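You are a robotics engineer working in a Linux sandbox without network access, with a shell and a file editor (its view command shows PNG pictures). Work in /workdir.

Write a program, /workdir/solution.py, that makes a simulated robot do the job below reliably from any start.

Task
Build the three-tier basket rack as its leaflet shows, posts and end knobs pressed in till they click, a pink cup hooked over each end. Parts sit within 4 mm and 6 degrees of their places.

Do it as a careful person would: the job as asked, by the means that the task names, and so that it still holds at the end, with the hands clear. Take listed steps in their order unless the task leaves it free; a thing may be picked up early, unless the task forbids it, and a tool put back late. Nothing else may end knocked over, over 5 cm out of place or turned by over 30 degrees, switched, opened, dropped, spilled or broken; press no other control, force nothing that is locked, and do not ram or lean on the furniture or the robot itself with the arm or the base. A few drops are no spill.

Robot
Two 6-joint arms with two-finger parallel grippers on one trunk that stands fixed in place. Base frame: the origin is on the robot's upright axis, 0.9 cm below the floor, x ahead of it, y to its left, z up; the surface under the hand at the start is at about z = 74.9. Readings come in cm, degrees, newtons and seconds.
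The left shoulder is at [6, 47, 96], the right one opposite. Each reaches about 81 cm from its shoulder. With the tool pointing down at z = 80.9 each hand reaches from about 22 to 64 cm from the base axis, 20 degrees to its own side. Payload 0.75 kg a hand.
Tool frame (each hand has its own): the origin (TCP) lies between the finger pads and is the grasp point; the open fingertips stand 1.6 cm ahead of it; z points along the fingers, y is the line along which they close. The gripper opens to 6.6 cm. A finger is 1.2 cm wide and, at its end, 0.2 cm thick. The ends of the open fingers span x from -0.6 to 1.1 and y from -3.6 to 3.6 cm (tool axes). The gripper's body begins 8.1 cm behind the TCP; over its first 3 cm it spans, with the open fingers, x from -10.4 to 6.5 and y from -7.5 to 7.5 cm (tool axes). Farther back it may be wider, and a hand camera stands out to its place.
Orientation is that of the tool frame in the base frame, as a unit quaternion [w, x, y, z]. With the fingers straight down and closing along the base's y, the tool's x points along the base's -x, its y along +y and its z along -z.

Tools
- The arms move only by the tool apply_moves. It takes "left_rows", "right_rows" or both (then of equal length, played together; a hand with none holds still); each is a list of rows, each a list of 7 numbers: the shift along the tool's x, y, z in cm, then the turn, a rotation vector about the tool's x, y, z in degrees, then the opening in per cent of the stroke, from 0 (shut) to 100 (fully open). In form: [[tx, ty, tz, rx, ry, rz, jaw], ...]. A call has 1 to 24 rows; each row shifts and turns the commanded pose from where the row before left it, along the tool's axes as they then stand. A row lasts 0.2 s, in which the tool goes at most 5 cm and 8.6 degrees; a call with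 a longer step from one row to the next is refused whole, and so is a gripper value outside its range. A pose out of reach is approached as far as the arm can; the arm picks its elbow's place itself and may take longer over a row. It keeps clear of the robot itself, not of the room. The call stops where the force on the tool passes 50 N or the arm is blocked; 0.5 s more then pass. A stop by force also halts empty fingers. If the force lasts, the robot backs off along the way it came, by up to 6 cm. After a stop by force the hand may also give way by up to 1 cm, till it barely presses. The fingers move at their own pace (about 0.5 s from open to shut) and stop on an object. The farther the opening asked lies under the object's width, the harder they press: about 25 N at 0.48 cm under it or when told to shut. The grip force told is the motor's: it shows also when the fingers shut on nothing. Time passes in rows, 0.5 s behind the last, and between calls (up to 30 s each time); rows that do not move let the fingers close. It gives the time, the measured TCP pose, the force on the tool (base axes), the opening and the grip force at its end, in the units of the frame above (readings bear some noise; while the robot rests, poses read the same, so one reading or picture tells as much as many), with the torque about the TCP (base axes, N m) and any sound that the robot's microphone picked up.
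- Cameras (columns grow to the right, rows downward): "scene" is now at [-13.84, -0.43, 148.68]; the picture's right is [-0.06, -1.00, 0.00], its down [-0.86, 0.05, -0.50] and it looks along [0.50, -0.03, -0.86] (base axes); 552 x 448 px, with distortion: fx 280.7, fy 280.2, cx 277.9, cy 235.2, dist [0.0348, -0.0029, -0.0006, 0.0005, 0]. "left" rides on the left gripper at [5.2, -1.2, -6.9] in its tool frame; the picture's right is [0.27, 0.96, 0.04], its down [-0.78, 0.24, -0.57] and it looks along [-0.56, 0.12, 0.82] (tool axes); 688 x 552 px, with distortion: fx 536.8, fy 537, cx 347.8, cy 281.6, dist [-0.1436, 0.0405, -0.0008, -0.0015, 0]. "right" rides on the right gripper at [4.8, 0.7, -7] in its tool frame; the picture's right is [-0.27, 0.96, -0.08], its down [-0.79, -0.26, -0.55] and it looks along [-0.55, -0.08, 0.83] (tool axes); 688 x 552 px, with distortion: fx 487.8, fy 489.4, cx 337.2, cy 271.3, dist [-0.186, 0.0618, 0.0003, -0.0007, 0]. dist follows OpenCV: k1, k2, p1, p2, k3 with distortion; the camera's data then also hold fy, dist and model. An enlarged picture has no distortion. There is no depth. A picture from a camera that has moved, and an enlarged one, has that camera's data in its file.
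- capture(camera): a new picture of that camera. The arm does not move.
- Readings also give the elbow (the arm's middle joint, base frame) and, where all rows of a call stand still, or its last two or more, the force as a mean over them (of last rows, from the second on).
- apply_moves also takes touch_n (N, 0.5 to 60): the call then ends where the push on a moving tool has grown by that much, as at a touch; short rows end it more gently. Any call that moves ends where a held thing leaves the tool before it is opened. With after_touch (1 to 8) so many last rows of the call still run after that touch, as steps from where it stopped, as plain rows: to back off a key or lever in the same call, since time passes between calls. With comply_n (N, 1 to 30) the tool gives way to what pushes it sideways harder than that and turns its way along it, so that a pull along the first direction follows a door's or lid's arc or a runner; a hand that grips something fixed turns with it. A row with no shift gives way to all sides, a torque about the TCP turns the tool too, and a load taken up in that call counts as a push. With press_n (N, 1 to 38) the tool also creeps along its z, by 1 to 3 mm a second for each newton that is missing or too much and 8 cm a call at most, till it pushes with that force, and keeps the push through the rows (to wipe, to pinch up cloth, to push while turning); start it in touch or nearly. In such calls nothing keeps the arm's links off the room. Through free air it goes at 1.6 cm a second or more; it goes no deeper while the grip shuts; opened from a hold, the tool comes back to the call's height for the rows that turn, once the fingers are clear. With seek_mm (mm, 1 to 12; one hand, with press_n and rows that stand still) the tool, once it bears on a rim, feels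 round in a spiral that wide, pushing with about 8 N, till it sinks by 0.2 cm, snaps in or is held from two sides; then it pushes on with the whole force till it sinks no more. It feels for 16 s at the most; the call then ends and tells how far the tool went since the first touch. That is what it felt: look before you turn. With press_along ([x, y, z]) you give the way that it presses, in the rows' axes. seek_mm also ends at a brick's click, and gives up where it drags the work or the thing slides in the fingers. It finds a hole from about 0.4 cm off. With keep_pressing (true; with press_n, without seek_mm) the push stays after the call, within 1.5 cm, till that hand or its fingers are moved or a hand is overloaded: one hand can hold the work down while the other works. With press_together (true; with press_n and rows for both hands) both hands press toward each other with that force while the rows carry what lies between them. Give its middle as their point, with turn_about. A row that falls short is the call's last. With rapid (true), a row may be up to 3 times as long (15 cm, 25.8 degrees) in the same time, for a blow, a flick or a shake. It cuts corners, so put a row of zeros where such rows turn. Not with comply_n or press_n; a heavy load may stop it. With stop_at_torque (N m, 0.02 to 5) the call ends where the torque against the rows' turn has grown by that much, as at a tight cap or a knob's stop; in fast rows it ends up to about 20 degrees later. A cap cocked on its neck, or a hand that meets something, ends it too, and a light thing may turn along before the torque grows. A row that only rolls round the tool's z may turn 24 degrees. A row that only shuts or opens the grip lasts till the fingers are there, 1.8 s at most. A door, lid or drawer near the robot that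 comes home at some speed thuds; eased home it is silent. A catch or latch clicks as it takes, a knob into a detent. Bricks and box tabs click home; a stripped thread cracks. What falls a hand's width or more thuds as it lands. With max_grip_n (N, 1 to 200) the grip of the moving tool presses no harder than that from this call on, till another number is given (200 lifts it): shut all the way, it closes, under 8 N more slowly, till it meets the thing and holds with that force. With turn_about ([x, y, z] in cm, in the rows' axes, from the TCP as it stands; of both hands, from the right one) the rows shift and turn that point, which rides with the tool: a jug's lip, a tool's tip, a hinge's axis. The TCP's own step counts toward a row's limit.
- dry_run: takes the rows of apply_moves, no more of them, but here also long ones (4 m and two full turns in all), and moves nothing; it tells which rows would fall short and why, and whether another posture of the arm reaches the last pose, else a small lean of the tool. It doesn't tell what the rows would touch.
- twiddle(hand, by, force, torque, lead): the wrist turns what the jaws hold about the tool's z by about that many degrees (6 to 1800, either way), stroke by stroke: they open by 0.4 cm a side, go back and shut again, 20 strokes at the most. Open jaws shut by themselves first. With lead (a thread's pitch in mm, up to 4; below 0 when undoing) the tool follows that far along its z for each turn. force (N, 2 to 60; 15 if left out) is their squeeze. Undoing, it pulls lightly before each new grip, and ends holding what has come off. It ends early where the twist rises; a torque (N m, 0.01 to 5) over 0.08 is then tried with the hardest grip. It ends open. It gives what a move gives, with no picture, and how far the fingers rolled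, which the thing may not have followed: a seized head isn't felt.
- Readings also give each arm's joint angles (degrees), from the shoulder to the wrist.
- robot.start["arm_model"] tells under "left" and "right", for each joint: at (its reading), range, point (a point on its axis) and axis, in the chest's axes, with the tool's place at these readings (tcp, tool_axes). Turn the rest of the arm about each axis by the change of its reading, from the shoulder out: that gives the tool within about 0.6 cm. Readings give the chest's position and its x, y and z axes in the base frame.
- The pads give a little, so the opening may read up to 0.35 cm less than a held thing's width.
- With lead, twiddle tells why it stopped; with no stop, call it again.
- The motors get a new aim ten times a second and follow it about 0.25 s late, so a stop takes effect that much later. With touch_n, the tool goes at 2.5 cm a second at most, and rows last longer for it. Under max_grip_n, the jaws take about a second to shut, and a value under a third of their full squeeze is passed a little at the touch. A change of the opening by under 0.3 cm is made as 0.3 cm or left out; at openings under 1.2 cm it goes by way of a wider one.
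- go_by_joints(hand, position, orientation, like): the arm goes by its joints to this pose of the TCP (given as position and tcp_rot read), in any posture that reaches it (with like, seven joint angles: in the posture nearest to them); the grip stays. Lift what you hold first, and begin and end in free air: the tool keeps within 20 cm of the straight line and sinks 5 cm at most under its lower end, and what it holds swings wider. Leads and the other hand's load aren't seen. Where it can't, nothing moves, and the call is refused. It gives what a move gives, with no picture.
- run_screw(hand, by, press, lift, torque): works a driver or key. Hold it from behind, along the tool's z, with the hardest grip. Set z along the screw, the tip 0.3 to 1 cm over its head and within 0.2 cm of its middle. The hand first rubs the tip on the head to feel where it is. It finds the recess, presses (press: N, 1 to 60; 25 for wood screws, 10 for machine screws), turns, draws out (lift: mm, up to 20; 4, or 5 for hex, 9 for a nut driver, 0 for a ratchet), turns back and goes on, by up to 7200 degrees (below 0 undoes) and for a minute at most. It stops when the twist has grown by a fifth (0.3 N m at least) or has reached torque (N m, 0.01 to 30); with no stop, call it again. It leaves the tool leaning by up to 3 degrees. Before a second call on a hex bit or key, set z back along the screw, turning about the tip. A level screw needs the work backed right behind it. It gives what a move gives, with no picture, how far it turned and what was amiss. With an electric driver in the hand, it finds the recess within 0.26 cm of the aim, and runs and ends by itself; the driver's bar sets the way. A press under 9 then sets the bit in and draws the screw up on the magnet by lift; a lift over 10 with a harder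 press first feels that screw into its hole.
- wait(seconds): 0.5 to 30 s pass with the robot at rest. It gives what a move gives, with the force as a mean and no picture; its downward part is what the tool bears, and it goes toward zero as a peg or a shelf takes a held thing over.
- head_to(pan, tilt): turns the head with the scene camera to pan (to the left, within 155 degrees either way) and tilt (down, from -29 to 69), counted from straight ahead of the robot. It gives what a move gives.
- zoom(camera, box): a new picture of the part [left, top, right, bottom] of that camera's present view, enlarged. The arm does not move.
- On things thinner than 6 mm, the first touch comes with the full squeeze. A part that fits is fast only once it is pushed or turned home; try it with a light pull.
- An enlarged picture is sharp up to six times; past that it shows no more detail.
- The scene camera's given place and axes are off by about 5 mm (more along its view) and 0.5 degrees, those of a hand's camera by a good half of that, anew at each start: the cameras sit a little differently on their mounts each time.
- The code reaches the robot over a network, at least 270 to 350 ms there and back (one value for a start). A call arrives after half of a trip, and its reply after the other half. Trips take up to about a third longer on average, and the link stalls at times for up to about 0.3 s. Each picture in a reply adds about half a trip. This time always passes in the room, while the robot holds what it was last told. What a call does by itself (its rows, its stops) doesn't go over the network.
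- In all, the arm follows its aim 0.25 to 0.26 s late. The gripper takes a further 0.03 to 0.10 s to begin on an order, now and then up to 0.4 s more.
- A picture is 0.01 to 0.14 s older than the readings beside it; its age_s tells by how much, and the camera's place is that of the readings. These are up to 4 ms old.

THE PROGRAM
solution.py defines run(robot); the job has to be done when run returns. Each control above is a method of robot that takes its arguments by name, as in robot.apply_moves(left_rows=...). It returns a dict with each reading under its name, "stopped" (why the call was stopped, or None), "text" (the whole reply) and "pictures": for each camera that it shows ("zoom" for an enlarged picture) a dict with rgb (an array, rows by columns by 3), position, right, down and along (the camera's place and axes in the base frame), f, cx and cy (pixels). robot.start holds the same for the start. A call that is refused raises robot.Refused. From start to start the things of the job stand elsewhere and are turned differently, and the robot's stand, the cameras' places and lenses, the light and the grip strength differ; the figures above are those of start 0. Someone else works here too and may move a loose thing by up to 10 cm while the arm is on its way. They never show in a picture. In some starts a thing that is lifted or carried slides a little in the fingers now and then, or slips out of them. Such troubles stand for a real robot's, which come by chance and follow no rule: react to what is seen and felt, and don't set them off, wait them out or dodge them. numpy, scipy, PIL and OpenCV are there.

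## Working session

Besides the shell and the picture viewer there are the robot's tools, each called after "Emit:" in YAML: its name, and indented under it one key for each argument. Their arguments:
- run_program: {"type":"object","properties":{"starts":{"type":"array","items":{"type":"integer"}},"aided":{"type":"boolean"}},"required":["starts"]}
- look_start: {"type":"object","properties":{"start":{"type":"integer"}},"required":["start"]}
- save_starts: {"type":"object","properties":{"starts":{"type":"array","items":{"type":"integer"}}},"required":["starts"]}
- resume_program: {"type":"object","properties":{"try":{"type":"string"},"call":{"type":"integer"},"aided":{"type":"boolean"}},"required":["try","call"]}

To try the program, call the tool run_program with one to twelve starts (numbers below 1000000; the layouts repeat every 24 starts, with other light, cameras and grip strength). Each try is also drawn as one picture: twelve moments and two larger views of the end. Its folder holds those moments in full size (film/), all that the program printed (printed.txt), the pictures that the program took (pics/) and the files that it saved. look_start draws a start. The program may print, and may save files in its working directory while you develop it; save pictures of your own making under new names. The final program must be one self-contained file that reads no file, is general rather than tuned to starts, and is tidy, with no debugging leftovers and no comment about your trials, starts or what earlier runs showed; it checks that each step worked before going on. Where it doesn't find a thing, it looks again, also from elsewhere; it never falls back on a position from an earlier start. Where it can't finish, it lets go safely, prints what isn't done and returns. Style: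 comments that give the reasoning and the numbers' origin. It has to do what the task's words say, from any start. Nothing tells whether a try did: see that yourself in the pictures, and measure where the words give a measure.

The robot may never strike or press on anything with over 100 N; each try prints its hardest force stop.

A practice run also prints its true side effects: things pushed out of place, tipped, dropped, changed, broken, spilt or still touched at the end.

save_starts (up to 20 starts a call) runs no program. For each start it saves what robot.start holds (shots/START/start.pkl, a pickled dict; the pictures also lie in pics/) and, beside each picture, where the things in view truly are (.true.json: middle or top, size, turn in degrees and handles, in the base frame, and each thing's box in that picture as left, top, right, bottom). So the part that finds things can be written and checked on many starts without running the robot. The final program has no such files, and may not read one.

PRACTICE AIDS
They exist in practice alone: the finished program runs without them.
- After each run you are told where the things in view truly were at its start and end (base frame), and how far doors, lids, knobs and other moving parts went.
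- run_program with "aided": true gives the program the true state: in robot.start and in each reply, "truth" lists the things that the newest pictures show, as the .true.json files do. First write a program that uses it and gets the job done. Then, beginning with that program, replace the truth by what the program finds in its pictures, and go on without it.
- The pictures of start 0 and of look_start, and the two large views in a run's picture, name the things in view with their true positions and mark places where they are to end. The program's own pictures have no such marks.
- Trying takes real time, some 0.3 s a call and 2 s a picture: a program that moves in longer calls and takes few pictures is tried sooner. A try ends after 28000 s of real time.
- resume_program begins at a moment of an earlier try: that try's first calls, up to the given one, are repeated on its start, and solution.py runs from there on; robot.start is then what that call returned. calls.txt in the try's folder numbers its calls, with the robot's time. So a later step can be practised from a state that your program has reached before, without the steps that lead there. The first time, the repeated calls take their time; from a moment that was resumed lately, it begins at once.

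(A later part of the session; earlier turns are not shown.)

```bash
cd /workdir && cat src/60_handling.py
```

```text
# ----------------------------------------------------------------------------
# Handling: taking a part, setting it into a seat, and pressing it home.
# ----------------------------------------------------------------------------

Plan = collections.namedtuple("Plan", "cost arm pick slant opening seat", defaults=[None] * 5)
NO_PLAN = Plan(6.0)
FREE_FORCE = 7.0  # what the joints' friction reads as, at most, while a hand goes down through free air


class Seat(Frame):
    """Where a part is to go, within the basket that carries it or in the world.

    entry is the height over the seat at which the part first meets it, and
    aside how far the part keeps off sideways (in the seat's axes) till then.
    """

    def __init__(self, T, parent=None, entry=0.0, aside=(0, 0, 0), cost=0.0):
        super().__init__(T, parent=parent)
        self.entry, self.aside, self.cost = entry, aside, cost


def likes(shape, T):
    """All poses in which the shape looks as it does in T."""
    return [T @ spun(degrees) for degrees in shape.turns]


def nearest_like(shape, T, near):
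    if isinstance(shape, Pegged):
        return pose(T[:3, 3], swing(near[:3, 2], T[:3, 2]) @ near[:3, :3])
    return min(likes(shape, T), key=lambda like: norm(gap(near, like)[3:]))


def depth_in(part, T):
    """How far the tool has to go out from T for the fingertips to be 6 mm clear of the part."""
    return ((put(part.world, part.shape.points) - T[:3, 3]) @ way_out(T)).max() + 2.2


def hooked(part, seat):
    """Whether the part is a cup that hangs on the seat's wall. Lifting it would pull the basket off its posts."""
    across, along, height = abs(gap(seat.world, part.world)[:3])
    return isinstance(part.shape, Cup) and seat.entry > 0 and across < 0.45 and along < 4 and height < 0.9


class Handler:
    def __init__(self, bench):
        self.bench, self.link = bench, bench.link

    def takings(self, part, bound):
        """Ways to take a part, each with its grip, that cost less than what bound() tells at the time."""
        bench, shape = self.bench, part.shape
        # A slant lets the arm reach a few centimetres farther; it is the last resort.
        ways = [(cost + 1.2 * bool(degrees) + abs(degrees) / 30, grip, degrees)
                for cost, grip in shape.grips() for degrees in shape.slants]
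        for grip_cost, grip, degrees in sorted(ways, key=lambda way: way[0]):
            for arm in (arm for arm in bench.arms if grip_cost < bound() and not arm.held):
                slant = pose(0.4 * Z, turn(degrees * X)) @ pose(-0.4 * Z)
                picks = [T @ grip @ slant for T in likes(shape, part.world)]
                best = Plan(bound())
                for spare in (2.0, 1.3, 0.8):
                    cost, pick = bench.best_pose(arm, picks, shape.girth + spare, bound=best.cost - grip_cost - 0.01,
                                                 taking=part)
                    if pick is not None:
                        best = Plan(grip_cost + cost, arm, pick, slant, shape.girth + spare)
                if best.arm:
                    yield best, grip

    def plans(self, part, seats):
        """For each seat, the easiest arm and grip that take the part and bring it there."""
        best = [NO_PLAN] * len(seats)
        # A way that is much harder than the easiest is as good as none.
        for taking, grip in self.takings(part, lambda: min(max(p.cost for p in best), min(p.cost for p in best) + 2)):
            for k, seat in enumerate(seats):
                spent = taking.cost + seat.cost
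                cost, place = self.place_pose(taking.arm, part, grip, seat, best[k].cost - spent)
                if place is not None:
                    best[k] = taking._replace(cost=spent + cost, seat=seat)
        return best

    def plan(self, part, seats):
        return min(self.plans(part, seats), key=lambda plan: plan.cost) if seats else NO_PLAN

    def place_pose(self, arm, part, grip, seat, bound=np.inf):
        poses = [T @ grip for T in likes(part.shape, seat.world)] if bound > 0 else []
        return self.bench.best_pose(arm, poses, part.shape.girth + 0.9, [part], bound, seat.entry + 2)

    # --- looking

    def look(self, arm, *things):
        return [arm.picture(), self.bench.head.zoom([thing for thing in things if thing])]

    def follow_held(self, pictures, part):
        """Fits a held part in the fingers; tells whether it is seen there."""
        # The pads centre and square a part across them; along them it may slide and swing.
        M = np.kron(np.eye(2), part.T[:3, :3].T)
        M[:3, 3:] = part.T[:3, :3].T @ np.radians(np.cross(np.eye(3), part.T[:3, 3]).T)
        best, before = (0.55, None), part.T
        downward = unit(-part.parent.T[2, :3] * [1, 0, 1])
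        # Views of a divider's edge alone tell nothing about that.
        edge_on = isinstance(part.shape, Divider) and all(
            abs(unit(put(inv(part.world), picture.world[:3, 3]))[1]) < 0.25 for picture in pictures)
        spread = [0.03, 0.08, 0.03, 1.5, 0.2, 1.5] if edge_on else [0.3, 0.08, 0.3, 1.5, 3, 1.5]
        if isinstance(part.shape, Cup):
            # The hand's camera sees no end of its wall, and its weight does not slide it sideways.
            spread[0] = 0.07
        for slack, slide in ((1, 0), (4, 0), (3, 1.5))[:2 if edge_on else 3]:
            part.expect(pose(slide * downward) @ before, M @ np.diag(np.square(spread) * slack ** 2) @ M.T)
            sights = self.bench.sights(pictures, [part])
            locate(sights, 1 + slack / 2)
            print('   held', gap(part.prior, part.T), [(round(s.support, 2), s.count) for s in sights])  # DEV
            best = max(best, (support(sights) - 0.02 * slack, part.T), key=lambda fit: fit[0])
            if best[0] > 0.72:
                break
        part.expect(before if best[1] is None else best[1])
        return best[1] is not None

    def tell_way_up(self, pictures, divider):
        """A fallen divider's lower edge is told by its cut corners."""
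        def match(T):
            divider.expect(T, [0.05, 0.05, 0.05, 0.3, 0.3, 0.3])
            sights = self.bench.sights(pictures, [divider])
            refine(sights, (2.5, 2.5))
            print('   way up', support(sights))  # DEV
            return support(sights)

        divider.expect(max(divider.T, divider.T @ pose(R=turn(180 * Y)), key=match))

    def follow_rack(self, pictures, top):
        """Fits the rack, which slides a little as it is worked on, by its top basket; tells whether it is seen."""
        if top is None:
            return True
        bench, root = self.bench, top.chain()[-1]
        # Under a held basket the top one lies in the shade, and an arm may hide it; then the posts count too.
        frame = [top] + [t for t in bench.things if t.fitted and t.shape.kind in Pegged.LENGTHS]
        shaded = any(arm.held and isinstance(arm.held.shape, Basket) for arm in bench.arms)
        for things in ([top], frame)[shaded:]:
            root.expect(root.T, [0.3, 0.3, 0.02, 0.03, 0.03, 1.5])
            sights = bench.sights(pictures, things)
            locate(sights, 1.5, enough=0.8)
            print('   rack', gap(root.prior, root.T)[[0, 1, 5]], [(round(s.support, 2), s.count) for s in sights])  # DEV
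            seen = support(sights) > 0.6 and sum(sight.count for sight in sights) > 80
            root.expect(root.T if seen else root.prior)
            if seen:
                break
        return seen

    # --- taking

    def grasp(self, part, plan):
        """Looks at the part again from just above, and shuts the fingers on it."""
        bench, arm, shape = self.bench, plan.arm, part.shape
        print(f'TAKE {part.shape.kind} t={self.link.state["time"]} {arm.side} cost {plan.cost:.2f} open {plan.opening:.1f} tilt {angle(plan.pick[:3, 2], -Z):.0f} slant {angle(plan.slant[:3, 2], Z):.0f}', part.middle, '->', plan.seat and plan.seat.world[:3, 3], arm.joints(plan.pick).round())  # DEV
        grip = inv(part.world) @ plan.pick
        clear = depth_in(part, plan.pick)
        bench.travel(arm, self.over(arm, plan.pick, clear + 5), plan.opening)
        arm.steer(self.over(arm, plan.pick, clear + 1))
        if not (plan.seat and hooked(part, plan.seat) and self.see_released(self.look(arm, part), part, plan.seat)):
            self.look_at_resting(arm, part)
        pick = nearest_like(shape, part.T, plan.pick @ inv(grip)) @ grip
        if bench.clearance(arm, pick, plan.opening) < -0.1:
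            raise Setback(f"there is no room to take the {shape.kind} as it lies")
        up = way_out(pick)
        arm.steer(pose((clear - 0.2) * up) @ pick)
        # Each step sideways also lets the arm sink a little, so the last ones aim a shade too high.
        for height in (clear / 2, 0.7, 0.25, 0.08, 0.03):
            if arm.force[2] > FREE_FORCE + 9:
                break
            miss = swing(up, Z) @ (arm.tool.T - pick)[:3, 3]
            if norm(miss[:2]) > (0.15 if miss[2] > -0.05 else 0.3) or miss[2] > 0.15:
                arm.steer(pose(min(height, miss[2]) * up) @ pick)
        print('   at pick', (arm.tool.T - pick)[:3, 3], gap(pick, arm.tool.T)[3:], arm.force)  # DEV
        if norm((arm.tool.T - pick)[:3, 3]) > 0.6:
            raise Setback(f"the fingers do not get round the {shape.kind}")
        if isinstance(shape, FlatDivider):
            self.touch_down(arm, pick)
        arm.play([], 0, rest=3)
        print('   shut', arm.width, round(shape.girth, 2))  # DEV
        if not self.grips_on(arm, shape):
            raise Setback(f"the fingers missed the {shape.kind}")
        part.origin = Seat(part.T, entry=1.5 * part.sunk)
        part.expect(plan.slant @ inv(arm.tool.T) @ part.T)
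        part.parent, part.sunk, arm.held = arm.tool, False, part
        for other in bench.arms:
            if other is not arm and other.held:
                self.let_go(other)

    @staticmethod
    def touch_down(arm, T):
        """A plate of 3 mm is thinner than heights are known, so the fingertips feel for what it lies on."""
        for _ in range(7):
            height = arm.tool.T[2, 3] - T[2, 3]
            arm.steer(raised(T, height - 0.25))
            print('     touch', (arm.tool.T - T)[:3, 3], arm.force)  # DEV
            if arm.tool.T[2, 3] - T[2, 3] > height - 0.12 and arm.force[2] > FREE_FORCE + 6:
                break

    def look_at_resting(self, arm, part):
        bench = self.bench
        mates = [t for t in bench.loose() if t.sunk and part.sunk and type(t.shape) is type(part.shape)
                 and t is not part and norm(t.middle - part.middle) < 18]
        pictures = self.look(arm, part, *mates)
        amiss = []
        for thing in [part] + mates:
            loosen(thing, 0.4)
            sights = bench.sights(pictures, [thing])
            locate(sights, 1.0, tries=6 if thing is part else 2)
            seen = support(sights) > (0.6 if thing is part else 0.75)
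            if thing is part: print('   seen', thing.middle - put(thing.prior, thing.shape.middle), gap(thing.prior, thing.T)[3:], [(round(s.support, 2), s.count) for s in sights])  # DEV
            thing.expect(thing.T if seen else thing.prior)
            if thing is part and not seen or mistaken(thing, sights):
                amiss.append(thing)
        for thing in amiss:
            bench.lose(thing)
        if amiss:
            raise Setback(f"the {amiss[0].shape.kind} is not where it was thought to be")

    @staticmethod
    def grips_on(arm, shape):
        """The pads give by up to 3.5 mm, by less on thin walls."""
        return max(0.25 * shape.girth, shape.girth - 0.45) < arm.width < shape.girth + 0.45

    @staticmethod
    def over(arm, T, height):
        """T drawn out by height, or as far as the arm reaches."""
        while height > 0 and arm.stretch(arm.reading_for(pose(height * way_out(T)) @ T)) > WRIST_REACH:
            height -= 0.5
        return pose(height * way_out(T)) @ T

    def lift(self, arm):
        start, shape = arm.tool.T, arm.held.shape
        arm.steer(raised(start, 2.0), pace=0.4)
        print('   lifted', (arm.tool.T - start)[:3, 3], gap(start, arm.tool.T)[3:], arm.force)  # DEV
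        arm.steer(self.over(arm, start, 7.0))
        if not self.grips_on(arm, shape):
            raise Setback(f"the {shape.kind} slipped out of the fingers")

    # --- placing

    def seat_pose(self, arm, seat, height=0.0, aside=False):
        """The tool's pose with the held part so high over its seat."""
        part = arm.held
        target = nearest_like(part.shape, seat.world @ pose(np.multiply(seat.aside, aside)), part.world)
        return raised(target, height) @ inv(part.T)

    def misfit(self, arm, seat):
        """How far sideways the held part's lowest points lie off their places, and how high it is."""
        part = arm.held
        target = nearest_like(part.shape, seat.world, part.world)
        heights = put(target, part.shape.points)[:, 2]
        feet = part.shape.points[heights < heights.min() + 0.3]
        off = put(part.world, feet) - put(target, feet)
        return norm(off[:, :2], axis=1).max(), off[:, 2].mean(), feet.mean(0)

    def approach(self, arm, seat, height):
        """Steers the held part's foot to a height over the seat; a slight lean is left alone."""
        goal = self.seat_pose(arm, seat, height)
        foot = put(arm.held.T, self.misfit(arm, seat)[2])
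        lean = np.clip(gap(goal, arm.tool.T)[3:], -0.25, 0.25)
        arm.steer(goal @ pose(foot, turn(lean)) @ pose(-foot), pace=0.5)

    def bring(self, arm, seat):
        """Carries the held part to a little over its seat."""
        part = arm.held
        place = self.place_pose(arm, part, inv(part.T), seat)[1]
        if place is None:
            raise Setback(f"the {part.shape.kind} cannot be set in as it is held")
        self.bench.travel(arm, self.over(arm, pose(seat.world[:3, :3] @ seat.aside * 4) @ place, seat.entry + 5))

    def take_aim(self, arm, seat):
        """Looks at the held part and at the rack; if that has gone, it searches for it and comes back."""
        for searched in (False, True):
            pictures = self.look(arm, arm.held, seat.parent)
            if not self.grips_on(arm, arm.held.shape) or not self.follow_held(pictures, arm.held):
                raise Setback(f"the {arm.held.shape.kind} is not seen in the fingers")
            if self.follow_rack(pictures, seat.parent) or searched:
                return
            here = inv(seat.world) @ arm.tool.T
            arm.steer(self.over(arm, arm.tool.T, 4))
            with contextlib.suppress(Setback):
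                self.bench.travel(arm, arm.home)
            self.find_rack(seat.parent)
            self.bench.travel(arm, self.over(arm, seat.world @ here, 4))
            arm.steer(seat.world @ here)

    def show_face(self, arm, seat):
        """Over its slot a divider is edge-on to both cameras, so the wrist rolls it round to see how it is held."""
        bench, hover = self.bench, self.over(arm, self.seat_pose(arm, seat), seat.entry + 5)
        T = bench.best_pose(arm, [hover @ spun(-75), hover @ spun(75)], arm.width, lift=-2)[1]
        if T is not None:
            arm.steer(hover)
            bench.travel(arm, T)
            self.follow_held(self.look(arm, arm.held), arm.held)
            bench.travel(arm, hover)

    def find_rack(self, top):
        """Searches for the rack by its top basket."""
        bench, root = self.bench, top.chain()[-1]
        bench.park()
        if self.follow_rack([bench.head.zoom([top])], top):
            return
        foot = top.world[2, 3] - top.shape.height
        found, _ = next(bench.head.search(bench.head.overview(), top.shape, list, CELLS, lambda *_: foot), (None, 0))
        if not found:
            raise Setback("the rack is not seen")
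        T = nearest_like(top.shape, found.T, top.world) @ inv(top.world) @ root.T
        root.expect(pose([*T[:2, 3], root.T[2, 3]]) @ spun(heading(T[:3, 0])))

    def insert(self, arm, seat):
        """Lowers the held part into its seat; where it lands on a rim, it lifts it and aims anew."""
        part = arm.held
        tolerance = 0.3 if not seat.entry else 0.16 if isinstance(part.shape, (Basket, Cup)) else 0.09
        self.take_aim(arm, seat)
        for attempt in range(6):
            if isinstance(part.shape, Divider):
                self.show_face(arm, seat)
            arm.steer(self.seat_pose(arm, seat, seat.entry + 1.3, aside=True))
            if seat.entry or attempt:
                self.take_aim(arm, seat)
            for step in range(7):
                off, height, _ = self.misfit(arm, seat)
                aimed = off < tolerance and height < seat.entry + 0.65 or height < seat.entry + 0.1
                if step and aimed or arm.force[2] > FREE_FORCE + 6:
                    break
                self.approach(arm, seat, min(seat.entry + (0.4 if step else 0.75), height - 0.06))
            print('   aligned', step, np.round(self.misfit(arm, seat)[:2], 2), round(arm.lead, 2), arm.force)  # DEV
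            if self.lower(arm, seat):
                return
            height = max(seat.entry, self.misfit(arm, seat)[1])
            arm.steer(self.seat_pose(arm, seat, height + 2.3), pace=0.5)
        raise Setback(f"the {part.shape.kind} does not go into its seat")

    def lower(self, arm, seat):
        """Goes down till the part bears on something with a few newtons; tells whether it is in its seat then."""
        # After a step upward the friction has yet to turn round, which is no touch.
        free_lead, free_force = min(arm.lead, 0.8), np.clip(arm.force[2], FREE_FORCE / 2, FREE_FORCE)
        height = self.misfit(arm, seat)[1]
        for _ in range(20):
            inside, aim = height < seat.entry - 0.4, arm.aim
            step = np.clip(height - 0.15, 0.3, 1.0) if inside else 0.45 if seat.entry else 0.35
            self.approach(arm, seat, height - step)
            before, height = height, self.misfit(arm, seat)[1]
            push = arm.force[2] - free_force
            print('     down', np.round(self.misfit(arm, seat)[:2], 2), round(arm.lead - free_lead, 2), round(push, 1), self.link.clicks)  # DEV
            if before - height < step / 2 and (push > 4 or free_lead - arm.lead > 1.8) or push > 16:
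                # The hand would lurch down if it let go under load.
                if push > 10:
                    arm.play(between(arm.aim, aim, 1.0))
                break
            # A seat that guides the part lets it drop the last bit by itself; pushing would only shift the rack.
            if height < (0.27 if seat.entry else -1.0):
                break
        return height < 0.7

    @staticmethod
    def centre(arm, seat):
        """Nothing guides a hooked cup along its wall, so it is slid to the middle."""
        for _ in range(4):
            off, height = gap(seat.world, arm.held.world)[1:3]
            print('   centre', round(off, 2), round(height, 2))  # DEV
            if abs(off) < 0.12:
                break
            arm.steer(pose(max(0.25 - height, 0) * Z - off * seat.world[:3, 1]) @ arm.tool.T, pace=0.4)

    def let_go(self, arm):
        """Opens as far as there is room, and rises clear of the part."""
        bench, start, part = self.bench, arm.tool.T, arm.held
        widths = [part.shape.girth + spare for spare in (2.0, 1.4, 0.9)]
        rooms = [bench.clearance(arm, start, width, far=0.3) for width in widths]
        arm.play([], next(w for w, room in zip(widths, rooms) if room > rooms[-1] - 0.05), rest=3)
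        part.expect(part.world)
        part.parent = arm.held = None
        clear = depth_in(part, start)
        arm.steer(self.over(arm, start, clear), pace=0.7)
        arm.steer(self.over(arm, start, clear + 3))

    def see_released(self, pictures, part, seat=None):
        """Fits a part in the seat that guides it, or else about where it was; tells whether it is seen there."""
        released = part.T
        if seat is None:
            loosen(part, 0.3)
        elif isinstance(part.shape, Cup):
            # It hangs by its weight, leaning by 2 degrees, so one view tells where it is along the wall.
            hanging = pose([-0.08, gap(seat.world, released)[1], -0.08], turn(-2.1 * Y))
            part.expect(seat.world @ hanging, [0.1, 0.5, 0.02, 0.5, 1, 0.5])
        else:
            part.expect(nearest_like(part.shape, seat.world, released), [0.12, 0.12, 0.15, 1, 1, 1])
        sights = self.bench.sights(pictures, [part])
        locate(sights, 1.0)
        print('   seated', bool(seat), gap(nearest_like(part.shape, seat.world, part.world) if seat else released, part.world), [(round(s.support, 2), s.count) for s in sights])  # DEV
        seen = support(sights) > (0.72 if seat else 0.6)
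        part.expect(part.T if seen else released)
        return seen

    def sits(self, pictures, part, seat, limits):
        """Whether the part lies within limits (cm, degrees) of its seat; if it seems not to, other views decide."""
        def within():
            error = gap(nearest_like(part.shape, seat.world, part.world), part.world)
            # The cameras look down and tell heights least well, and no part can lie below its seat.
            return norm([*error[:2], max(error[2] - 0.15, 0)]) <= limits[0] and norm(error[3:]) <= limits[1]

        self.follow_rack(pictures, seat.parent)
        if seat.entry and self.see_released(pictures, part, seat) and (within() or hooked(part, seat)):
            return within()
        if self.see_released(pictures, part) and within():
            return True
        if not self.bench.study(part, pictures[-1]):
            self.bench.lose(part)
            return False
        return within()

    # --- pressing

    def press(self, part):
        """Presses a post or knob in with shut fingertips, harder step by step; tells whether it clicked.

        Fingers that hold it would slide down onto the socket, and might pull it out again.
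        """
        bench, top = self.bench, put(part.world, [0, 0, part.shape.points[:, 2].max()])
        tips = pose([0.5, 0, 1.85])  # where the shut fingers touch
        poses = [pose(top, turn(Z * yaw) @ turn(Y * tilt) @ DOWN) @ inv(tips)
                 for tilt in (0, -10, 10) for yaw in range(0, 360, 15)]
        options = [(*bench.best_pose(arm, some, 0, [part]), extra + 0.2 * arm.at_home, arm)
                   for arm in bench.arms for extra, some in ((0, poses[:24]), (0.4, poses[24:]))]
        _, T, _, arm = min(options, key=lambda option: option[0] + option[2])
        if T is None:
            raise Setback(f"the {part.shape.kind} cannot be reached")
        bench.travel(arm, raised(T, 4), 0)
        clicks = self.link.clicks
        for height in (1.2, 0.5, 0.3, 0.2):
            if norm((arm.tool.T - T)[:2, 3]) > 0.1 or (arm.tool.T - T)[2, 3] > 0.7:
                arm.steer(raised(T, height))
        aim = arm.aim
        print('   PRESS', arm.side, arm.joints(T).round(), (arm.tool.T - T)[:3, 3])  # DEV
        arm.steer(raised(T, -0.3), pace=0.4)
        # Push fits take up to 28 N. The robot stops at 50 N, and friction adds to what it reads.
        for _ in range(14):
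            miss = (arm.tool.T - T)[:3, 3]
            if self.link.clicks > clicks or arm.force[2] > 39 or norm(arm.force) > 43 or norm(miss) > 0.8:
                break
            back = arm.tool.T @ nudge(0.6 * gap(arm.tool.T, T))
            arm.steer(raised(back, arm.tool.T[2, 3] - back[2, 3]), push=4.5)
            print('     press', (arm.tool.T - T)[:3, 3], round(arm.lead, 2), arm.force, self.link.clicks)  # DEV
        arm.play(between(arm.aim, aim, 1.0))
        arm.steer(raised(T, 4))
        if self.link.clicks <= clicks:
            bench.misgivings.append(T)
        return self.link.clicks > clicks
```

```bash
cd /workdir && ./fin && wc -l solution.py && grep -n -i -E "DEV|debug|trial|earlier|truth|pickle|open\(|imwrite|imread|todo|\brun [0-9]|start [0-9]|sleep" solution.py; grep -n "print(" solution.py; grep -n -i "start" solution.py | grep -E '#|"""'; cp solution.py bak/solution_032.py; md5sum solution.py; grep -n "#" solution.py | grep -v -- "# ---" | sed -n 1,60p | cut -c1-150
```

```text
2708 solution.py
499:        """spread: six standard deviations or a covariance, in own axes; None fixes the pose."""
1327:        offered, trials = [], {}
1342:                trials[thing] = self.merit(sight, stains[thing.sunk]) if new else 0.0
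1345:            while trials:
1346:                best = max(trials, key=lambda t: trials[t] - fair_merit(t))
1347:                if trials[best] < fair_merit(best) - allowance:
1350:                yield best, trials.pop(best)
1351:                judge([t for t in trials if trials[t] > 0.3 and norm(t.middle - offered[-1]) < 2 * shape.radius])
2517:            for earlier, to in itertools.takewhile(lambda step: step[0] != kind, LEAFLET):
2518:                shape = shape_of(earlier, bench.scale)
2519:                future += [Thing(shape, seat.world) for seat in seats_for(earlier, baskets[to])]
2520:                baskets[earlier] = future[-1]
1449:                print(f"Setback: {setback}")
2417:                print(f"Setback: {setback}")
2700:        print("The rack is built.")
2706:            print(f"The hands stay where they are, since {trouble}.")
2708:        print(f"Given up, since {reason}. Not fitted: {undone or 'nothing'}.")
862:# Lengths and limits (less a margin) of the arm that robot.start["arm_model"] describes.
a796a8f68a30701bc5680d0fc85433a1  solution.py
24:# Geometry. Lengths are in cm, angles in degrees, poses are 4 x 4 matrices.
193:# Shapes. The measures are those of the kit at its nominal size, taken from
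194:# close-up pictures; the kit at hand is a few per cent larger or smaller.
224:    turns = (0, 180)  # the turns about its z that leave it as it is
225:    slants = (0,)  # by how much the pads may meet it askew; it swings square as they shut
266:            # Where pieces overlap in the picture there is little contrast.
328:            # However they lean, they reach 2.5 cm past the wall's top edge.
480:# Vision. Everything is measured the same way: a shape's edges are drawn into
481:# the pictures, and the poses are shifted till they lie on the edges seen there.
484:# Neighbouring samples of one edge err together, so each is trusted to 2 pixels
485:# only, although an edge is found to about a quarter of a pixel.
560:        self.sunk = False  # it stands in its wooden holder, which hides its foot
561:        self.fitted = False  # it has become a part of the rack
563:        self.origin = None  # the seat that it was taken from
592:        self.grey = grey  # the bare table's colour in this camera
593:        self.robot = None  # the robot's parts, where they were when it was taken
692:        # The line of sight ends 3 mm short, so that a thing is not hidden by what it merely touches.
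753:        # The root keeps a strong edge nearby from outbidding the thing's own, weaker one.
815:            # Without a tint any edge counts, and grain alone makes faint ones: these count less.
840:            # A sight that shows little may slide to the wrong place, so every other guess does without those.
858:# The robot: its link and its arms.
862:# Lengths and limits (less a margin) of the arm that robot.start["arm_model"] describes.
863:# Its upper arm is cranked, so the elbow is straight at a reading of CRANK.
867:# Farther from the shoulder the wrist has so little lever on the elbow that the
868:# elbow's friction alone reads as a force near the robot's stop at 50 N.
871:# What may be off in an arm, and by how much (degrees or cm): each joint's zero, the
872:# shoulder's place, the two long links, the lean of the base, and the tool's own pose.
874:# What those flaws leave unexplained of the tool's pose.
876:# How far each joint trails its aim by friction (degrees, at 50 cm of reach) and how stiff
877:# it is (N m per radian), as its readings show when it goes to and fro and when it presses.
891:# A picture that shows nothing of use can also make a fit fail numerically; that is met like a setback.
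929:        # The task gives the hand cameras' error as some 3 mm and 0.3 degrees.
1126:# The scene camera, and finding parts in its pictures.
1129:SURFACE = 74.9  # the height of the work as the task gives it; the true one is measured
1130:# Ranges of hue, with their limits midway between the kit's colours.
1132:# The place of work is searched in cells of 8 cm, within which the perspective changes too little to matter.
1156:    # The holders keep dividers 5.5 mm and pegs 2 mm above the mat.
1198:    # It shares the thing's foot or, out of the holder, perhaps its top.
1232:        # One spot that is rich in edges must not use up all the guesses.
1286:            # Yellow lies only some 16 degrees of hue above wood, and the light shifts both by nearly as much.
1317:        # White that runs on beyond a knob's outline belongs to its peg, or to some other thing.
1356:            # A cell gives one guess for each pose, so another pass may find a neighbour.
1365:        # From close by, chance makes fewer outlines.
1371:# The bench: what stands on it, and how the arms get about without touching it.
1375:MIDDLE = np.array([45, 0, SURFACE])  # of the place of work
1376:MAT = 1.0  # the thickness of the mat that the kit is laid out on
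1377:# The robot's own platform and the middle of its front edge, as its cameras show them.
1392:        self.misgivings = []  # poses of the tools at which something went wrong
1393:        self.suspects = []  # places where something may have been taken for a part
1394:        self.surveys = []  # the scene camera's first picture of the whole place, and its latest
1459:        # Till the small parts are known, the arms stay above the tallest of them.
1466:        # The calibrated world lies up to 1 cm off the robot's own, so the platform is measured like the rest.
1482:            # The camera's error also changes how far apart the fingers seem, so each is sought by itself.
1503:            # The first basket stands well within the mat, so it tells the cameras what is level.
1520:        # The task gives the scene camera's error as about 5 mm, more along its view, and 0.5 degrees.
1529:                # Next comes the pose that the arm is least sure of.
1547:        # The baskets will move; the kept pictures go on showing copies that stay.
1601:        # Its ends lie where the step from bright to dark gives out.
1611:        # The table reaches at least as far as the scene camera sees it over the platform.
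1686:        # What is plain to see is taken first, so that it is known when a hand goes to look at the rest.
```

```bash
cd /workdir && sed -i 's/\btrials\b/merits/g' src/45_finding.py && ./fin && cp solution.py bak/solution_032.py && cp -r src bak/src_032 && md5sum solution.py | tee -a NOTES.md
```

```text
637077ab1d7e9f22b7ac44bc15fe4bbe  solution.py
```

Emit:
run_program:
  starts: [112,113,114,115,116,117,118,119,120,121]

```text
start 112: the program ran to its end; ended at 2107 s after 1079 calls; force stops 0; side effects: none; picture: runs/032_start112/film.png
truly, at the start (base frame, cm): purple rack basket middle [55.3, 1.2, 76.4], turned -84.0 degrees; green rack basket middle [73.9, -29.2, 76.0], turned -122.0 degrees; blue rack basket middle [62.6, 29.2, 76.0], turned -83.0 degrees; yellow divider middle [47.8, -15.5, 76.5], turned 12.0 degrees; yellow divider middle [48.5, -19.0, 76.5], turned 12.0 degrees; yellow divider middle [49.2, -22.5, 76.5], turned 12.0 degrees; yellow divider middle [50.0, -26.1, 76.5], turned -168.0 degrees; pink hanging cup middle [47.3, -33.6, 76.7], turned -177.0 degrees; pink hanging cup middle [55.5, -35.8, 76.7], turned 169.0 degrees; long white post middle [48.7, 22.6, 79.1], turned 29.0 degrees; short grey post middle [43.9, 38.4, 75.1], turned 83.0 degrees; white end knob middle [36.3, 13.5, 74.3], turned -147.0 degrees; long white post middle [43.5, 22.7, 79.1], turned 98.0 degrees; short grey post middle [43.6, 27.9, 78.0], turned 117.0 degrees; white end knob middle [44.3, -3.2, 75.9], turned -141.0 degrees; long white post middle [43.4, 17.5, 79.1], turned 171.0 degrees
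truly, at the end (base frame, cm): purple rack basket middle [28.3, 1.7, 75.4], turned -86.0 degrees; green rack basket middle [28.3, 1.7, 86.9], turned -86.0 degrees; blue rack basket middle [28.3, 1.7, 95.7], turned -87.0 degrees; yellow divider middle [28.1, 5.1, 87.2], turned 4.0 degrees; yellow divider middle [28.2, 5.0, 76.1], turned 4.0 degrees; yellow divider middle [28.6, -1.6, 76.1], turned 4.0 degrees; yellow divider middle [28.5, -1.6, 87.2], turned -176.0 degrees; pink hanging cup middle [27.5, 14.0, 95.1], turned -87.0 degrees; pink hanging cup middle [29.0, -10.5, 95.2], turned 93.0 degrees; short grey post middle [20.7, 11.3, 91.3], turned -154.0 degrees; white end knob middle [34.7, 12.2, 98.0], turned -38.0 degrees; long white post middle [22.0, -8.7, 81.4], turned 48.0 degrees; white end knob middle [35.9, -7.8, 98.0], turned 163.0 degrees; short grey post middle [21.9, -8.7, 91.3], turned 45.0 degrees; white end knob middle [20.7, 11.3, 98.0], turned 175.0 degrees; long white post middle [20.7, 11.3, 81.4], turned 73.0 degrees
Setback: the purple is not where it was thought to be
The rack is built.

start 113: the program ran to its end; ended at 1901 s after 936 calls; force stops 0; side effects: none; picture: runs/032_start113/film.png
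truly, at the start (base frame, cm): purple rack basket middle [51.9, -3.1, 76.9], turned -90.0 degrees; green rack basket middle [69.0, -40.3, 76.5], turned -150.0 degrees; blue rack basket middle [60.4, 24.0, 76.5], turned 90.0 degrees; yellow divider middle [40.4, -24.3, 77.0], turned 93.0 degrees; yellow divider middle [43.8, -24.1, 77.0], turned 93.0 degrees; yellow divider middle [47.2, -23.9, 77.0], turned 93.0 degrees; yellow divider middle [50.6, -23.7, 77.0], turned 93.0 degrees; pink hanging cup middle [41.3, -36.1, 77.2], turned -178.0 degrees; pink hanging cup middle [48.5, -37.2, 77.2], turned 178.0 degrees; long white post middle [43.7, 13.6, 79.5], turned -141.0 degrees; short grey post middle [46.2, 24.3, 78.4], turned -13.0 degrees; white end knob middle [27.3, 11.6, 74.9], turned 118.0 degrees; long white post middle [42.6, 18.4, 79.5], turned -76.0 degrees; short grey post middle [41.4, 23.2, 78.4], turned -27.0 degrees; white end knob middle [40.1, -3.0, 76.4], turned 155.0 degrees; long white post middle [47.4, 19.5, 79.5], turned 113.0 degrees
truly, at the end (base frame, cm): purple rack basket middle [27.1, 0.5, 76.0], turned -87.0 degrees; green rack basket middle [27.1, 0.5, 86.8], turned -87.0 degrees; blue rack basket middle [27.1, 0.5, 95.1], turned 93.0 degrees; yellow divider middle [27.2, -2.6, 76.6], turned 3.0 degrees; yellow divider middle [26.9, 3.6, 76.6], turned -177.0 degrees; yellow divider middle [26.9, 3.6, 87.0], turned -177.0 degrees; yellow divider middle [27.2, -2.6, 87.0], turned 3.0 degrees; pink hanging cup middle [26.5, 12.1, 94.6], turned -87.0 degrees; pink hanging cup middle [27.7, -11.0, 94.6], turned 93.0 degrees; long white post middle [21.0, -9.3, 81.6], turned 145.0 degrees; short grey post middle [21.0, -9.3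, 90.9], turned -21.0 degrees; white end knob middle [33.2, 10.3, 97.3], turned -23.0 degrees; long white post middle [20.0, 9.6, 81.6], turned -46.0 degrees; short grey post middle [20.0, 9.6, 90.9], turned -62.0 degrees; white end knob middle [20.0, 9.6, 97.3], turned 6.0 degrees; white end knob middle [21.0, -9.3, 97.3], turned 123.0 degrees
The rack is built.

start 114: the program ran to its end; ended at 2159 s after 1088 calls; force stops 0; side effects: none; picture: runs/032_start114/film.png
truly, at the start (base frame, cm): purple rack basket middle [54.4, 2.1, 77.3], turned -74.0 degrees; green rack basket middle [60.9, 29.4, 76.9], turned 96.0 degrees; blue rack basket middle [66.1, -25.9, 76.9], turned 92.0 degrees; yellow divider middle [53.9, -19.0, 77.4], turned -69.0 degrees; yellow divider middle [51.9, -20.8, 77.4], turned -68.0 degrees; yellow divider middle [47.1, -21.6, 77.4], turned -69.0 degrees; yellow divider middle [43.7, -22.9, 77.4], turned 111.0 degrees; pink hanging cup middle [45.7, -35.3, 77.6], turned -8.0 degrees; pink hanging cup middle [53.7, -34.9, 77.6], turned -174.0 degrees; long white post middle [46.6, 18.1, 80.0], turned 166.0 degrees; short grey post middle [44.5, 33.7, 78.9], turned -17.0 degrees; white end knob middle [26.3, 7.1, 75.1], turned 65.0 degrees; long white post middle [40.7, 22.6, 80.0], turned 29.0 degrees; short grey post middle [39.3, 33.0, 78.9], turned 122.0 degrees; white end knob middle [42.4, -3.8, 76.8], turned 40.0 degrees; long white post middle [40.0, 27.8, 80.0], turned 59.0 degrees
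truly, at the end (base frame, cm): purple rack basket middle [27.9, -0.5, 76.3], turned -89.0 degrees; green rack basket middle [27.9, -0.4, 87.8], turned 91.0 degrees; blue rack basket middle [27.8, -0.4, 96.7], turned 91.0 degrees; yellow divider middle [27.9, -3.8, 88.1], turned 1.0 degrees; yellow divider middle [28.0, -3.8, 77.0], turned -179.0 degrees; yellow divider middle [27.8, 2.9, 88.1], turned 1.0 degrees; yellow divider middle [27.9, 2.9, 77.0], turned 1.0 degrees; pink hanging cup middle [27.7, 11.9, 96.1], turned -89.0 degrees; pink hanging cup middle [27.9, -12.7, 96.1], turned 91.0 degrees; white end knob middle [34.8, 9.8, 99.0], turned -64.0 degrees; white end knob middle [35.1, -10.4, 99.0], turned 115.0 degrees; long white post middle [20.6, 9.5, 82.3], turned 78.0 degrees; short grey post middle [20.6, 9.5, 92.3], turned 30.0 degrees; white end knob middle [20.9, -10.6, 99.0], turned -75.0 degrees; long white post middle [21.0, -10.7, 82.3], turned -14.0 degrees; short grey post middle [20.9, -10.7, 92.3], turned 82.0 degrees
Setback: the knob is not where it was thought to be
The rack is built.

start 115: the program ran to its end; ended at 1987 s after 1006 calls; force stops 0; side effects: none; picture: runs/032_start115/film.png
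truly, at the start (base frame, cm): purple rack basket middle [55.0, -8.6, 77.3], turned -96.0 degrees; green rack basket middle [66.5, -39.2, 76.9], turned 4.0 degrees; blue rack basket middle [64.0, 17.2, 76.9], turned 82.0 degrees; yellow divider middle [44.8, -23.3, 77.4], turned -5.0 degrees; yellow divider middle [45.5, -25.9, 77.4], turned -4.0 degrees; yellow divider middle [45.4, -28.3, 77.4], turned -7.0 degrees; yellow divider middle [45.8, -30.9, 77.4], turned -1.0 degrees; pink hanging cup middle [33.7, -41.4, 77.4], turned 71.0 degrees; pink hanging cup middle [49.2, -42.3, 77.7], turned -155.0 degrees; long white post middle [45.9, 20.1, 80.1], turned -10.0 degrees; short grey post middle [50.7, 9.0, 79.0], turned 117.0 degrees; white end knob middle [23.5, 11.0, 75.1], turned -30.0 degrees; long white post middle [45.6, 14.7, 80.1], turned -54.0 degrees; short grey post middle [51.7, 25.1, 79.0], turned 23.0 degrees; white end knob middle [41.6, -10.7, 76.8], turned 45.0 degrees; long white post middle [51.0, 14.4, 80.1], turned 167.0 degrees
truly, at the end (base frame, cm): purple rack basket middle [28.4, 2.1, 76.3], turned -93.0 degrees; green rack basket middle [28.4, 2.2, 88.2], turned 88.0 degrees; blue rack basket middle [28.4, 2.2, 97.3], turned 88.0 degrees; yellow divider middle [28.6, 5.6, 77.1], turned -3.0 degrees; yellow divider middle [28.2, -1.2, 88.5], turned -2.0 degrees; yellow divider middle [28.5, 5.6, 88.5], turned 178.0 degrees; yellow divider middle [28.3, -1.3, 77.1], turned -3.0 degrees; pink hanging cup middle [27.9, -10.5, 96.7], turned 88.0 degrees; pink hanging cup middle [29.0, 14.9, 96.7], turned -92.0 degrees; long white post middle [20.7, -7.9, 82.5], turned -93.0 degrees; white end knob middle [36.1, 12.3, 99.7], turned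 31.0 degrees; long white post middle [21.6, 12.8, 82.5], turned -73.0 degrees; short grey post middle [21.6, 12.8, 92.8], turned -28.0 degrees; white end knob middle [20.7, -7.8, 99.7], turned 164.0 degrees; short grey post middle [20.7, -7.9, 92.8], turned 67.0 degrees; white end knob middle [21.6, 12.9, 99.7], turned -80.0 degrees
Setback: there is no room to take the knob as it lies
The rack is built.

start 116: the program ran to its end; ended at 1873 s after 982 calls; force stops 0; side effects: none; picture: runs/032_start116/film.png
truly, at the start (base frame, cm): purple rack basket middle [53.3, -3.6, 77.7], turned -92.0 degrees; green rack basket middle [65.4, -36.4, 77.3], turned 114.0 degrees; blue rack basket middle [60.9, 20.8, 77.3], turned -96.0 degrees; yellow divider middle [40.4, -23.2, 77.8], turned 91.0 degrees; yellow divider middle [45.6, -22.9, 77.8], turned 90.0 degrees; yellow divider middle [47.3, -23.1, 77.8], turned 91.0 degrees; yellow divider middle [50.7, -23.0, 77.8], turned -89.0 degrees; pink hanging cup middle [41.6, -37.5, 78.0], turned -12.0 degrees; pink hanging cup middle [49.1, -37.0, 78.0], turned 173.0 degrees; long white post middle [48.0, 19.9, 80.3], turned 31.0 degrees; short grey post middle [47.1, 15.0, 79.2], turned 89.0 degrees; white end knob middle [27.6, 13.2, 75.6], turned 162.0 degrees; long white post middle [43.1, 20.8, 80.3], turned -151.0 degrees; short grey post middle [42.2, 15.9, 79.2], turned 97.0 degrees; white end knob middle [40.6, -6.6, 77.2], turned 0.0 degrees; long white post middle [49.8, 29.6, 80.3], turned -52.0 degrees
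truly, at the end (base frame, cm): purple rack basket middle [27.5, 2.0, 76.7], turned -91.0 degrees; green rack basket middle [27.4, 1.9, 87.6], turned 89.0 degrees; blue rack basket middle [27.4, 1.9, 96.0], turned -91.0 degrees; yellow divider middle [27.6, 5.1, 77.4], turned 179.0 degrees; yellow divider middle [27.4, -1.2, 77.4], turned -1.0 degrees; yellow divider middle [27.5, 5.0, 87.9], turned 179.0 degrees; yellow divider middle [27.4, -1.2, 87.9], turned 179.0 degrees; pink hanging cup middle [27.6, 13.6, 95.5], turned -91.0 degrees; pink hanging cup middle [27.4, -9.8, 95.5], turned 89.0 degrees; white end knob middle [20.9, 11.5, 98.2], turned -155.0 degrees; white end knob middle [20.7, -7.6, 98.2], turned 149.0 degrees; long white post middle [20.7, -7.5, 82.4], turned -172.0 degrees; short grey post middle [20.7, -7.5, 91.8], turned 13.0 degrees; white end knob middle [34.0, -7.7, 98.2], turned -72.0 degrees; long white post middle [20.9, 11.6, 82.4], turned -116.0 degrees; short grey post middle [20.9, 11.5, 91.8], turned 142.0 degrees
The rack is built.

start 117: the program ran to its end; ended at 1822 s after 948 calls; force stops 0; side effects: none; picture: runs/032_start117/film.png
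truly, at the start (base frame, cm): purple rack basket middle [54.8, -6.6, 77.4], turned -95.0 degrees; green rack basket middle [69.9, -38.2, 77.0], turned -61.0 degrees; blue rack basket middle [58.4, 19.6, 77.0], turned -75.0 degrees; yellow divider middle [42.5, -27.9, 77.5], turned 96.0 degrees; yellow divider middle [45.0, -28.7, 77.5], turned 95.0 degrees; yellow divider middle [48.6, -28.4, 77.5], turned 95.0 degrees; yellow divider middle [50.8, -28.4, 77.5], turned 95.0 degrees; pink hanging cup middle [44.2, -43.4, 77.8], turned -167.0 degrees; pink hanging cup middle [52.2, -42.2, 77.8], turned -157.0 degrees; long white post middle [48.7, 8.7, 80.1], turned -87.0 degrees; short grey post middle [43.9, 7.0, 79.0], turned -161.0 degrees; white end knob middle [43.0, -16.9, 76.9], turned 109.0 degrees; long white post middle [42.2, 11.8, 80.1], turned 69.0 degrees; short grey post middle [45.2, 18.3, 79.0], turned 22.0 degrees; white end knob middle [42.0, -12.0, 76.9], turned 128.0 degrees; long white post middle [43.5, 23.2, 80.1], turned 136.0 degrees
truly, at the end (base frame, cm): purple rack basket middle [27.5, 0.0, 76.5], turned -87.0 degrees; green rack basket middle [27.4, 0.1, 87.7], turned 93.0 degrees; blue rack basket middle [27.5, 0.1, 96.4], turned -87.0 degrees; yellow divider middle [27.7, -3.2, 77.2], turned 3.0 degrees; yellow divider middle [27.3, 3.3, 88.0], turned -177.0 degrees; yellow divider middle [27.6, -3.2, 88.0], turned 3.0 degrees; yellow divider middle [27.3, 3.2, 77.2], turned -177.0 degrees; pink hanging cup middle [26.8, 12.1, 95.8], turned -87.0 degrees; pink hanging cup middle [28.0, -12.0, 95.8], turned 93.0 degrees; short grey post middle [20.1, 9.6, 92.0], turned 70.0 degrees; white end knob middle [34.8, -9.4, 98.6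], turned 144.0 degrees; long white post middle [21.1, -10.1, 82.3], turned 29.0 degrees; white end knob middle [21.0, -10.1, 98.6], turned -109.0 degrees; long white post middle [20.1, 9.5, 82.3], turned 164.0 degrees; white end knob middle [20.1, 9.6, 98.6], turned -68.0 degrees; short grey post middle [21.1, -10.1, 92.0], turned -81.0 degrees
The rack is built.

start 118: the program ran to its end; ended at 1900 s after 997 calls; force stops 0; side effects: none; picture: runs/032_start118/film.png
truly, at the start (base frame, cm): purple rack basket middle [57.1, -4.2, 77.5], turned -97.0 degrees; green rack basket middle [67.1, -35.1, 77.1], turned -87.0 degrees; blue rack basket middle [64.4, 22.9, 77.1], turned 85.0 degrees; yellow divider middle [52.0, -25.5, 77.6], turned -94.0 degrees; yellow divider middle [49.5, -24.1, 77.6], turned -93.0 degrees; yellow divider middle [44.3, -23.4, 77.6], turned -95.0 degrees; yellow divider middle [41.9, -23.7, 77.6], turned -93.0 degrees; pink hanging cup middle [44.8, -38.8, 77.9], turned 179.0 degrees; pink hanging cup middle [53.9, -37.3, 77.9], turned 176.0 degrees; long white post middle [44.1, 14.0, 80.3], turned -66.0 degrees; short grey post middle [49.5, 13.3, 79.2], turned 78.0 degrees; white end knob middle [30.1, 8.7, 75.3], turned 163.0 degrees; long white post middle [44.8, 19.4, 80.3], turned -50.0 degrees; short grey post middle [50.2, 18.7, 79.2], turned -17.0 degrees; white end knob middle [43.8, -6.2, 77.0], turned -91.0 degrees; long white post middle [45.5, 24.8, 80.3], turned -179.0 degrees
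truly, at the end (base frame, cm): purple rack basket middle [28.8, 1.9, 76.6], turned -90.0 degrees; green rack basket middle [28.8, 1.8, 88.6], turned -90.0 degrees; blue rack basket middle [28.8, 1.8, 97.8], turned 90.0 degrees; yellow divider middle [28.8, -1.5, 77.3], turned -180.0 degrees; yellow divider middle [28.7, -1.6, 88.9], turned -180.0 degrees; yellow divider middle [28.8, 5.3, 77.3], turned 0.0 degrees; yellow divider middle [28.8, 5.3, 88.9], turned 0.0 degrees; pink hanging cup middle [28.8, 14.7, 97.3], turned -90.0 degrees; pink hanging cup middle [28.9, -11.0, 97.3], turned 90.0 degrees; long white post middle [21.4, 12.4, 82.8], turned -39.0 degrees; white end knob middle [36.1, 12.4, 100.3], turned -125.0 degrees; short grey post middle [21.5, -8.7, 93.2], turned -34.0 degrees; white end knob middle [21.5, -8.7, 100.3], turned 109.0 degrees; long white post middle [21.5, -8.7, 82.8], turned -112.0 degrees; white end knob middle [36.2, -8.7, 100.3], turned 14.0 degrees; short grey post middle [21.4, 12.3, 93.2], turned 176.0 degrees
The rack is built.

start 119: the program ran to its end; ended at 1803 s after 952 calls; force stops 0; side effects: none; picture: runs/032_start119/film.png
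truly, at the start (base frame, cm): purple rack basket middle [59.3, -4.7, 77.1], turned -79.0 degrees; green rack basket middle [74.1, -34.6, 76.8], turned 95.0 degrees; blue rack basket middle [65.9, 21.9, 76.8], turned -97.0 degrees; yellow divider middle [44.3, -24.4, 77.2], turned -91.0 degrees; yellow divider middle [47.7, -24.4, 77.2], turned 89.0 degrees; yellow divider middle [51.1, -24.5, 77.2], turned 89.0 degrees; yellow divider middle [54.5, -24.5, 77.2], turned -91.0 degrees; pink hanging cup middle [44.4, -37.7, 77.5], turned -167.0 degrees; pink hanging cup middle [57.4, -38.2, 77.5], turned 6.0 degrees; long white post middle [48.0, 15.1, 79.7], turned 17.0 degrees; short grey post middle [52.5, 25.2, 78.6], turned -45.0 degrees; white end knob middle [45.6, 8.7, 76.0], turned 137.0 degrees; long white post middle [47.8, 20.0, 79.7], turned -118.0 degrees; short grey post middle [52.7, 20.3, 78.6], turned -64.0 degrees; white end knob middle [45.7, -6.0, 76.7], turned -115.0 degrees; long white post middle [52.9, 15.4, 79.7], turned 56.0 degrees
truly, at the end (base frame, cm): purple rack basket middle [28.8, 2.1, 76.2], turned -89.0 degrees; green rack basket middle [28.7, 2.1, 86.9], turned 91.0 degrees; blue rack basket middle [28.7, 2.0, 95.2], turned -89.0 degrees; yellow divider middle [28.8, -1.0, 76.8], turned -179.0 degrees; yellow divider middle [28.7, 5.2, 87.2], turned -179.0 degrees; yellow divider middle [28.8, -1.0, 87.2], turned 1.0 degrees; yellow divider middle [28.7, 5.2, 76.8], turned -179.0 degrees; pink hanging cup middle [28.8, -9.5, 94.7], turned 91.0 degrees; pink hanging cup middle [28.6, 13.6, 94.7], turned -89.0 degrees; short grey post middle [22.0, 11.4, 91.1], turned -67.0 degrees; white end knob middle [35.2, 11.5, 97.4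], turned 60.0 degrees; white end knob middle [35.4, -7.3, 97.4], turned -99.0 degrees; long white post middle [22.3, -7.4, 81.7], turned 12.0 degrees; short grey post middle [22.2, -7.4, 91.1], turned -72.0 degrees; white end knob middle [22.2, -7.5, 97.4], turned 90.0 degrees; long white post middle [22.0, 11.4, 81.7], turned -115.0 degrees
The rack is built.

start 120: the program ran to its end; ended at 1900 s after 986 calls; force stops 0; side effects: none; picture: runs/032_start120/film.png
truly, at the start (base frame, cm): purple rack basket middle [53.5, -0.3, 78.2], turned -76.0 degrees; green rack basket middle [59.8, 29.5, 77.8], turned -92.0 degrees; blue rack basket middle [64.6, -26.1, 77.8], turned 93.0 degrees; yellow divider middle [42.4, -21.7, 78.2], turned 95.0 degrees; yellow divider middle [44.4, -21.8, 78.2], turned 95.0 degrees; yellow divider middle [47.9, -23.7, 78.2], turned 98.0 degrees; yellow divider middle [52.6, -20.8, 78.2], turned -85.0 degrees; pink hanging cup middle [41.7, -35.7, 78.5], turned -148.0 degrees; pink hanging cup middle [51.9, -36.6, 78.5], turned -165.0 degrees; long white post middle [42.3, 18.8, 80.7], turned 73.0 degrees; short grey post middle [41.3, 28.7, 79.7], turned 44.0 degrees; white end knob middle [34.8, 12.6, 76.0], turned -148.0 degrees; long white post middle [46.2, 29.2, 80.7], turned -49.0 degrees; short grey post middle [46.7, 24.2, 79.7], turned 114.0 degrees; white end knob middle [41.5, -3.9, 77.7], turned 73.0 degrees; long white post middle [47.2, 19.3, 80.7], turned 102.0 degrees
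truly, at the end (base frame, cm): purple rack basket middle [27.5, 0.8, 77.2], turned -88.0 degrees; green rack basket middle [27.5, 0.8, 88.0], turned -88.0 degrees; blue rack basket middle [27.5, 0.8, 96.4], turned 92.0 degrees; yellow divider middle [27.6, -2.4, 88.3], turned 2.0 degrees; yellow divider middle [27.4, 3.9, 77.8], turned -178.0 degrees; yellow divider middle [27.6, -2.4, 77.8], turned 2.0 degrees; yellow divider middle [27.4, 3.9, 88.3], turned -178.0 degrees; pink hanging cup middle [27.1, 12.4, 95.9], turned -88.0 degrees; pink hanging cup middle [27.8, -10.8, 95.9], turned 92.0 degrees; long white post middle [21.2, -8.9, 82.8], turned 26.0 degrees; white end knob middle [33.9, 10.5, 98.6], turned 86.0 degrees; long white post middle [20.6, 10.0, 82.8], turned -32.0 degrees; white end knob middle [20.6, 10.1, 98.6], turned -99.0 degrees; short grey post middle [21.1, -8.9, 92.2], turned 50.0 degrees; white end knob middle [21.2, -8.9, 98.6], turned -51.0 degrees; short grey post middle [20.6, 10.1, 92.2], turned 6.0 degrees
The rack is built.

start 121: the program ran to its end; ended at 1959 s after 993 calls; force stops 0; side effects: none; picture: runs/032_start121/film.png
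truly, at the start (base frame, cm): purple rack basket middle [56.6, 0.9, 77.8], turned -83.0 degrees; green rack basket middle [60.5, 26.2, 77.4], turned 89.0 degrees; blue rack basket middle [74.9, -28.4, 77.4], turned -58.0 degrees; yellow divider middle [44.7, -20.1, 77.9], turned -83.0 degrees; yellow divider middle [46.9, -19.0, 77.9], turned 97.0 degrees; yellow divider middle [50.4, -19.7, 77.9], turned 103.0 degrees; yellow divider middle [55.2, -18.8, 77.9], turned 97.0 degrees; pink hanging cup middle [44.8, -35.4, 78.2], turned -13.0 degrees; pink hanging cup middle [58.2, -33.8, 78.2], turned -62.0 degrees; long white post middle [42.6, 16.1, 80.5], turned -63.0 degrees; short grey post middle [47.7, 16.3, 79.4], turned -166.0 degrees; white end knob middle [41.3, 11.4, 76.6], turned -99.0 degrees; long white post middle [46.9, 31.6, 80.5], turned -1.0 degrees; short grey post middle [47.4, 21.4, 79.4], turned -80.0 degrees; white end knob middle [44.2, 1.4, 77.3], turned -15.0 degrees; long white post middle [42.1, 26.3, 80.5], turned 166.0 degrees
truly, at the end (base frame, cm): purple rack basket middle [28.2, 0.7, 76.9], turned -86.0 degrees; green rack basket middle [28.2, 0.6, 88.1], turned 94.0 degrees; blue rack basket middle [28.2, 0.6, 96.7], turned 94.0 degrees; yellow divider middle [28.4, -2.6, 88.4], turned -176.0 degrees; yellow divider middle [28.1, 3.9, 77.5], turned -176.0 degrees; yellow divider middle [28.5, -2.5, 77.5], turned 4.0 degrees; yellow divider middle [28.0, 3.9, 88.4], turned 4.0 degrees; pink hanging cup middle [29.1, -11.4, 96.2], turned 94.0 degrees; pink hanging cup middle [27.3, 12.6, 96.2], turned -86.0 degrees; long white post middle [20.7, 10.0, 82.7], turned -61.0 degrees; short grey post middle [22.1, -9.7, 92.4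], turned -180.0 degrees; white end knob middle [34.3, 10.9, 99.0], turned 15.0 degrees; short grey post middle [20.6, 9.9, 92.4], turned -112.0 degrees; white end knob middle [20.6, 9.9, 99.0], turned -159.0 degrees; long white post middle [22.1, -9.6, 82.7], turned 122.0 degrees; white end knob middle [35.8, -8.7, 99.0], turned -108.0 degrees
The rack is built.
```

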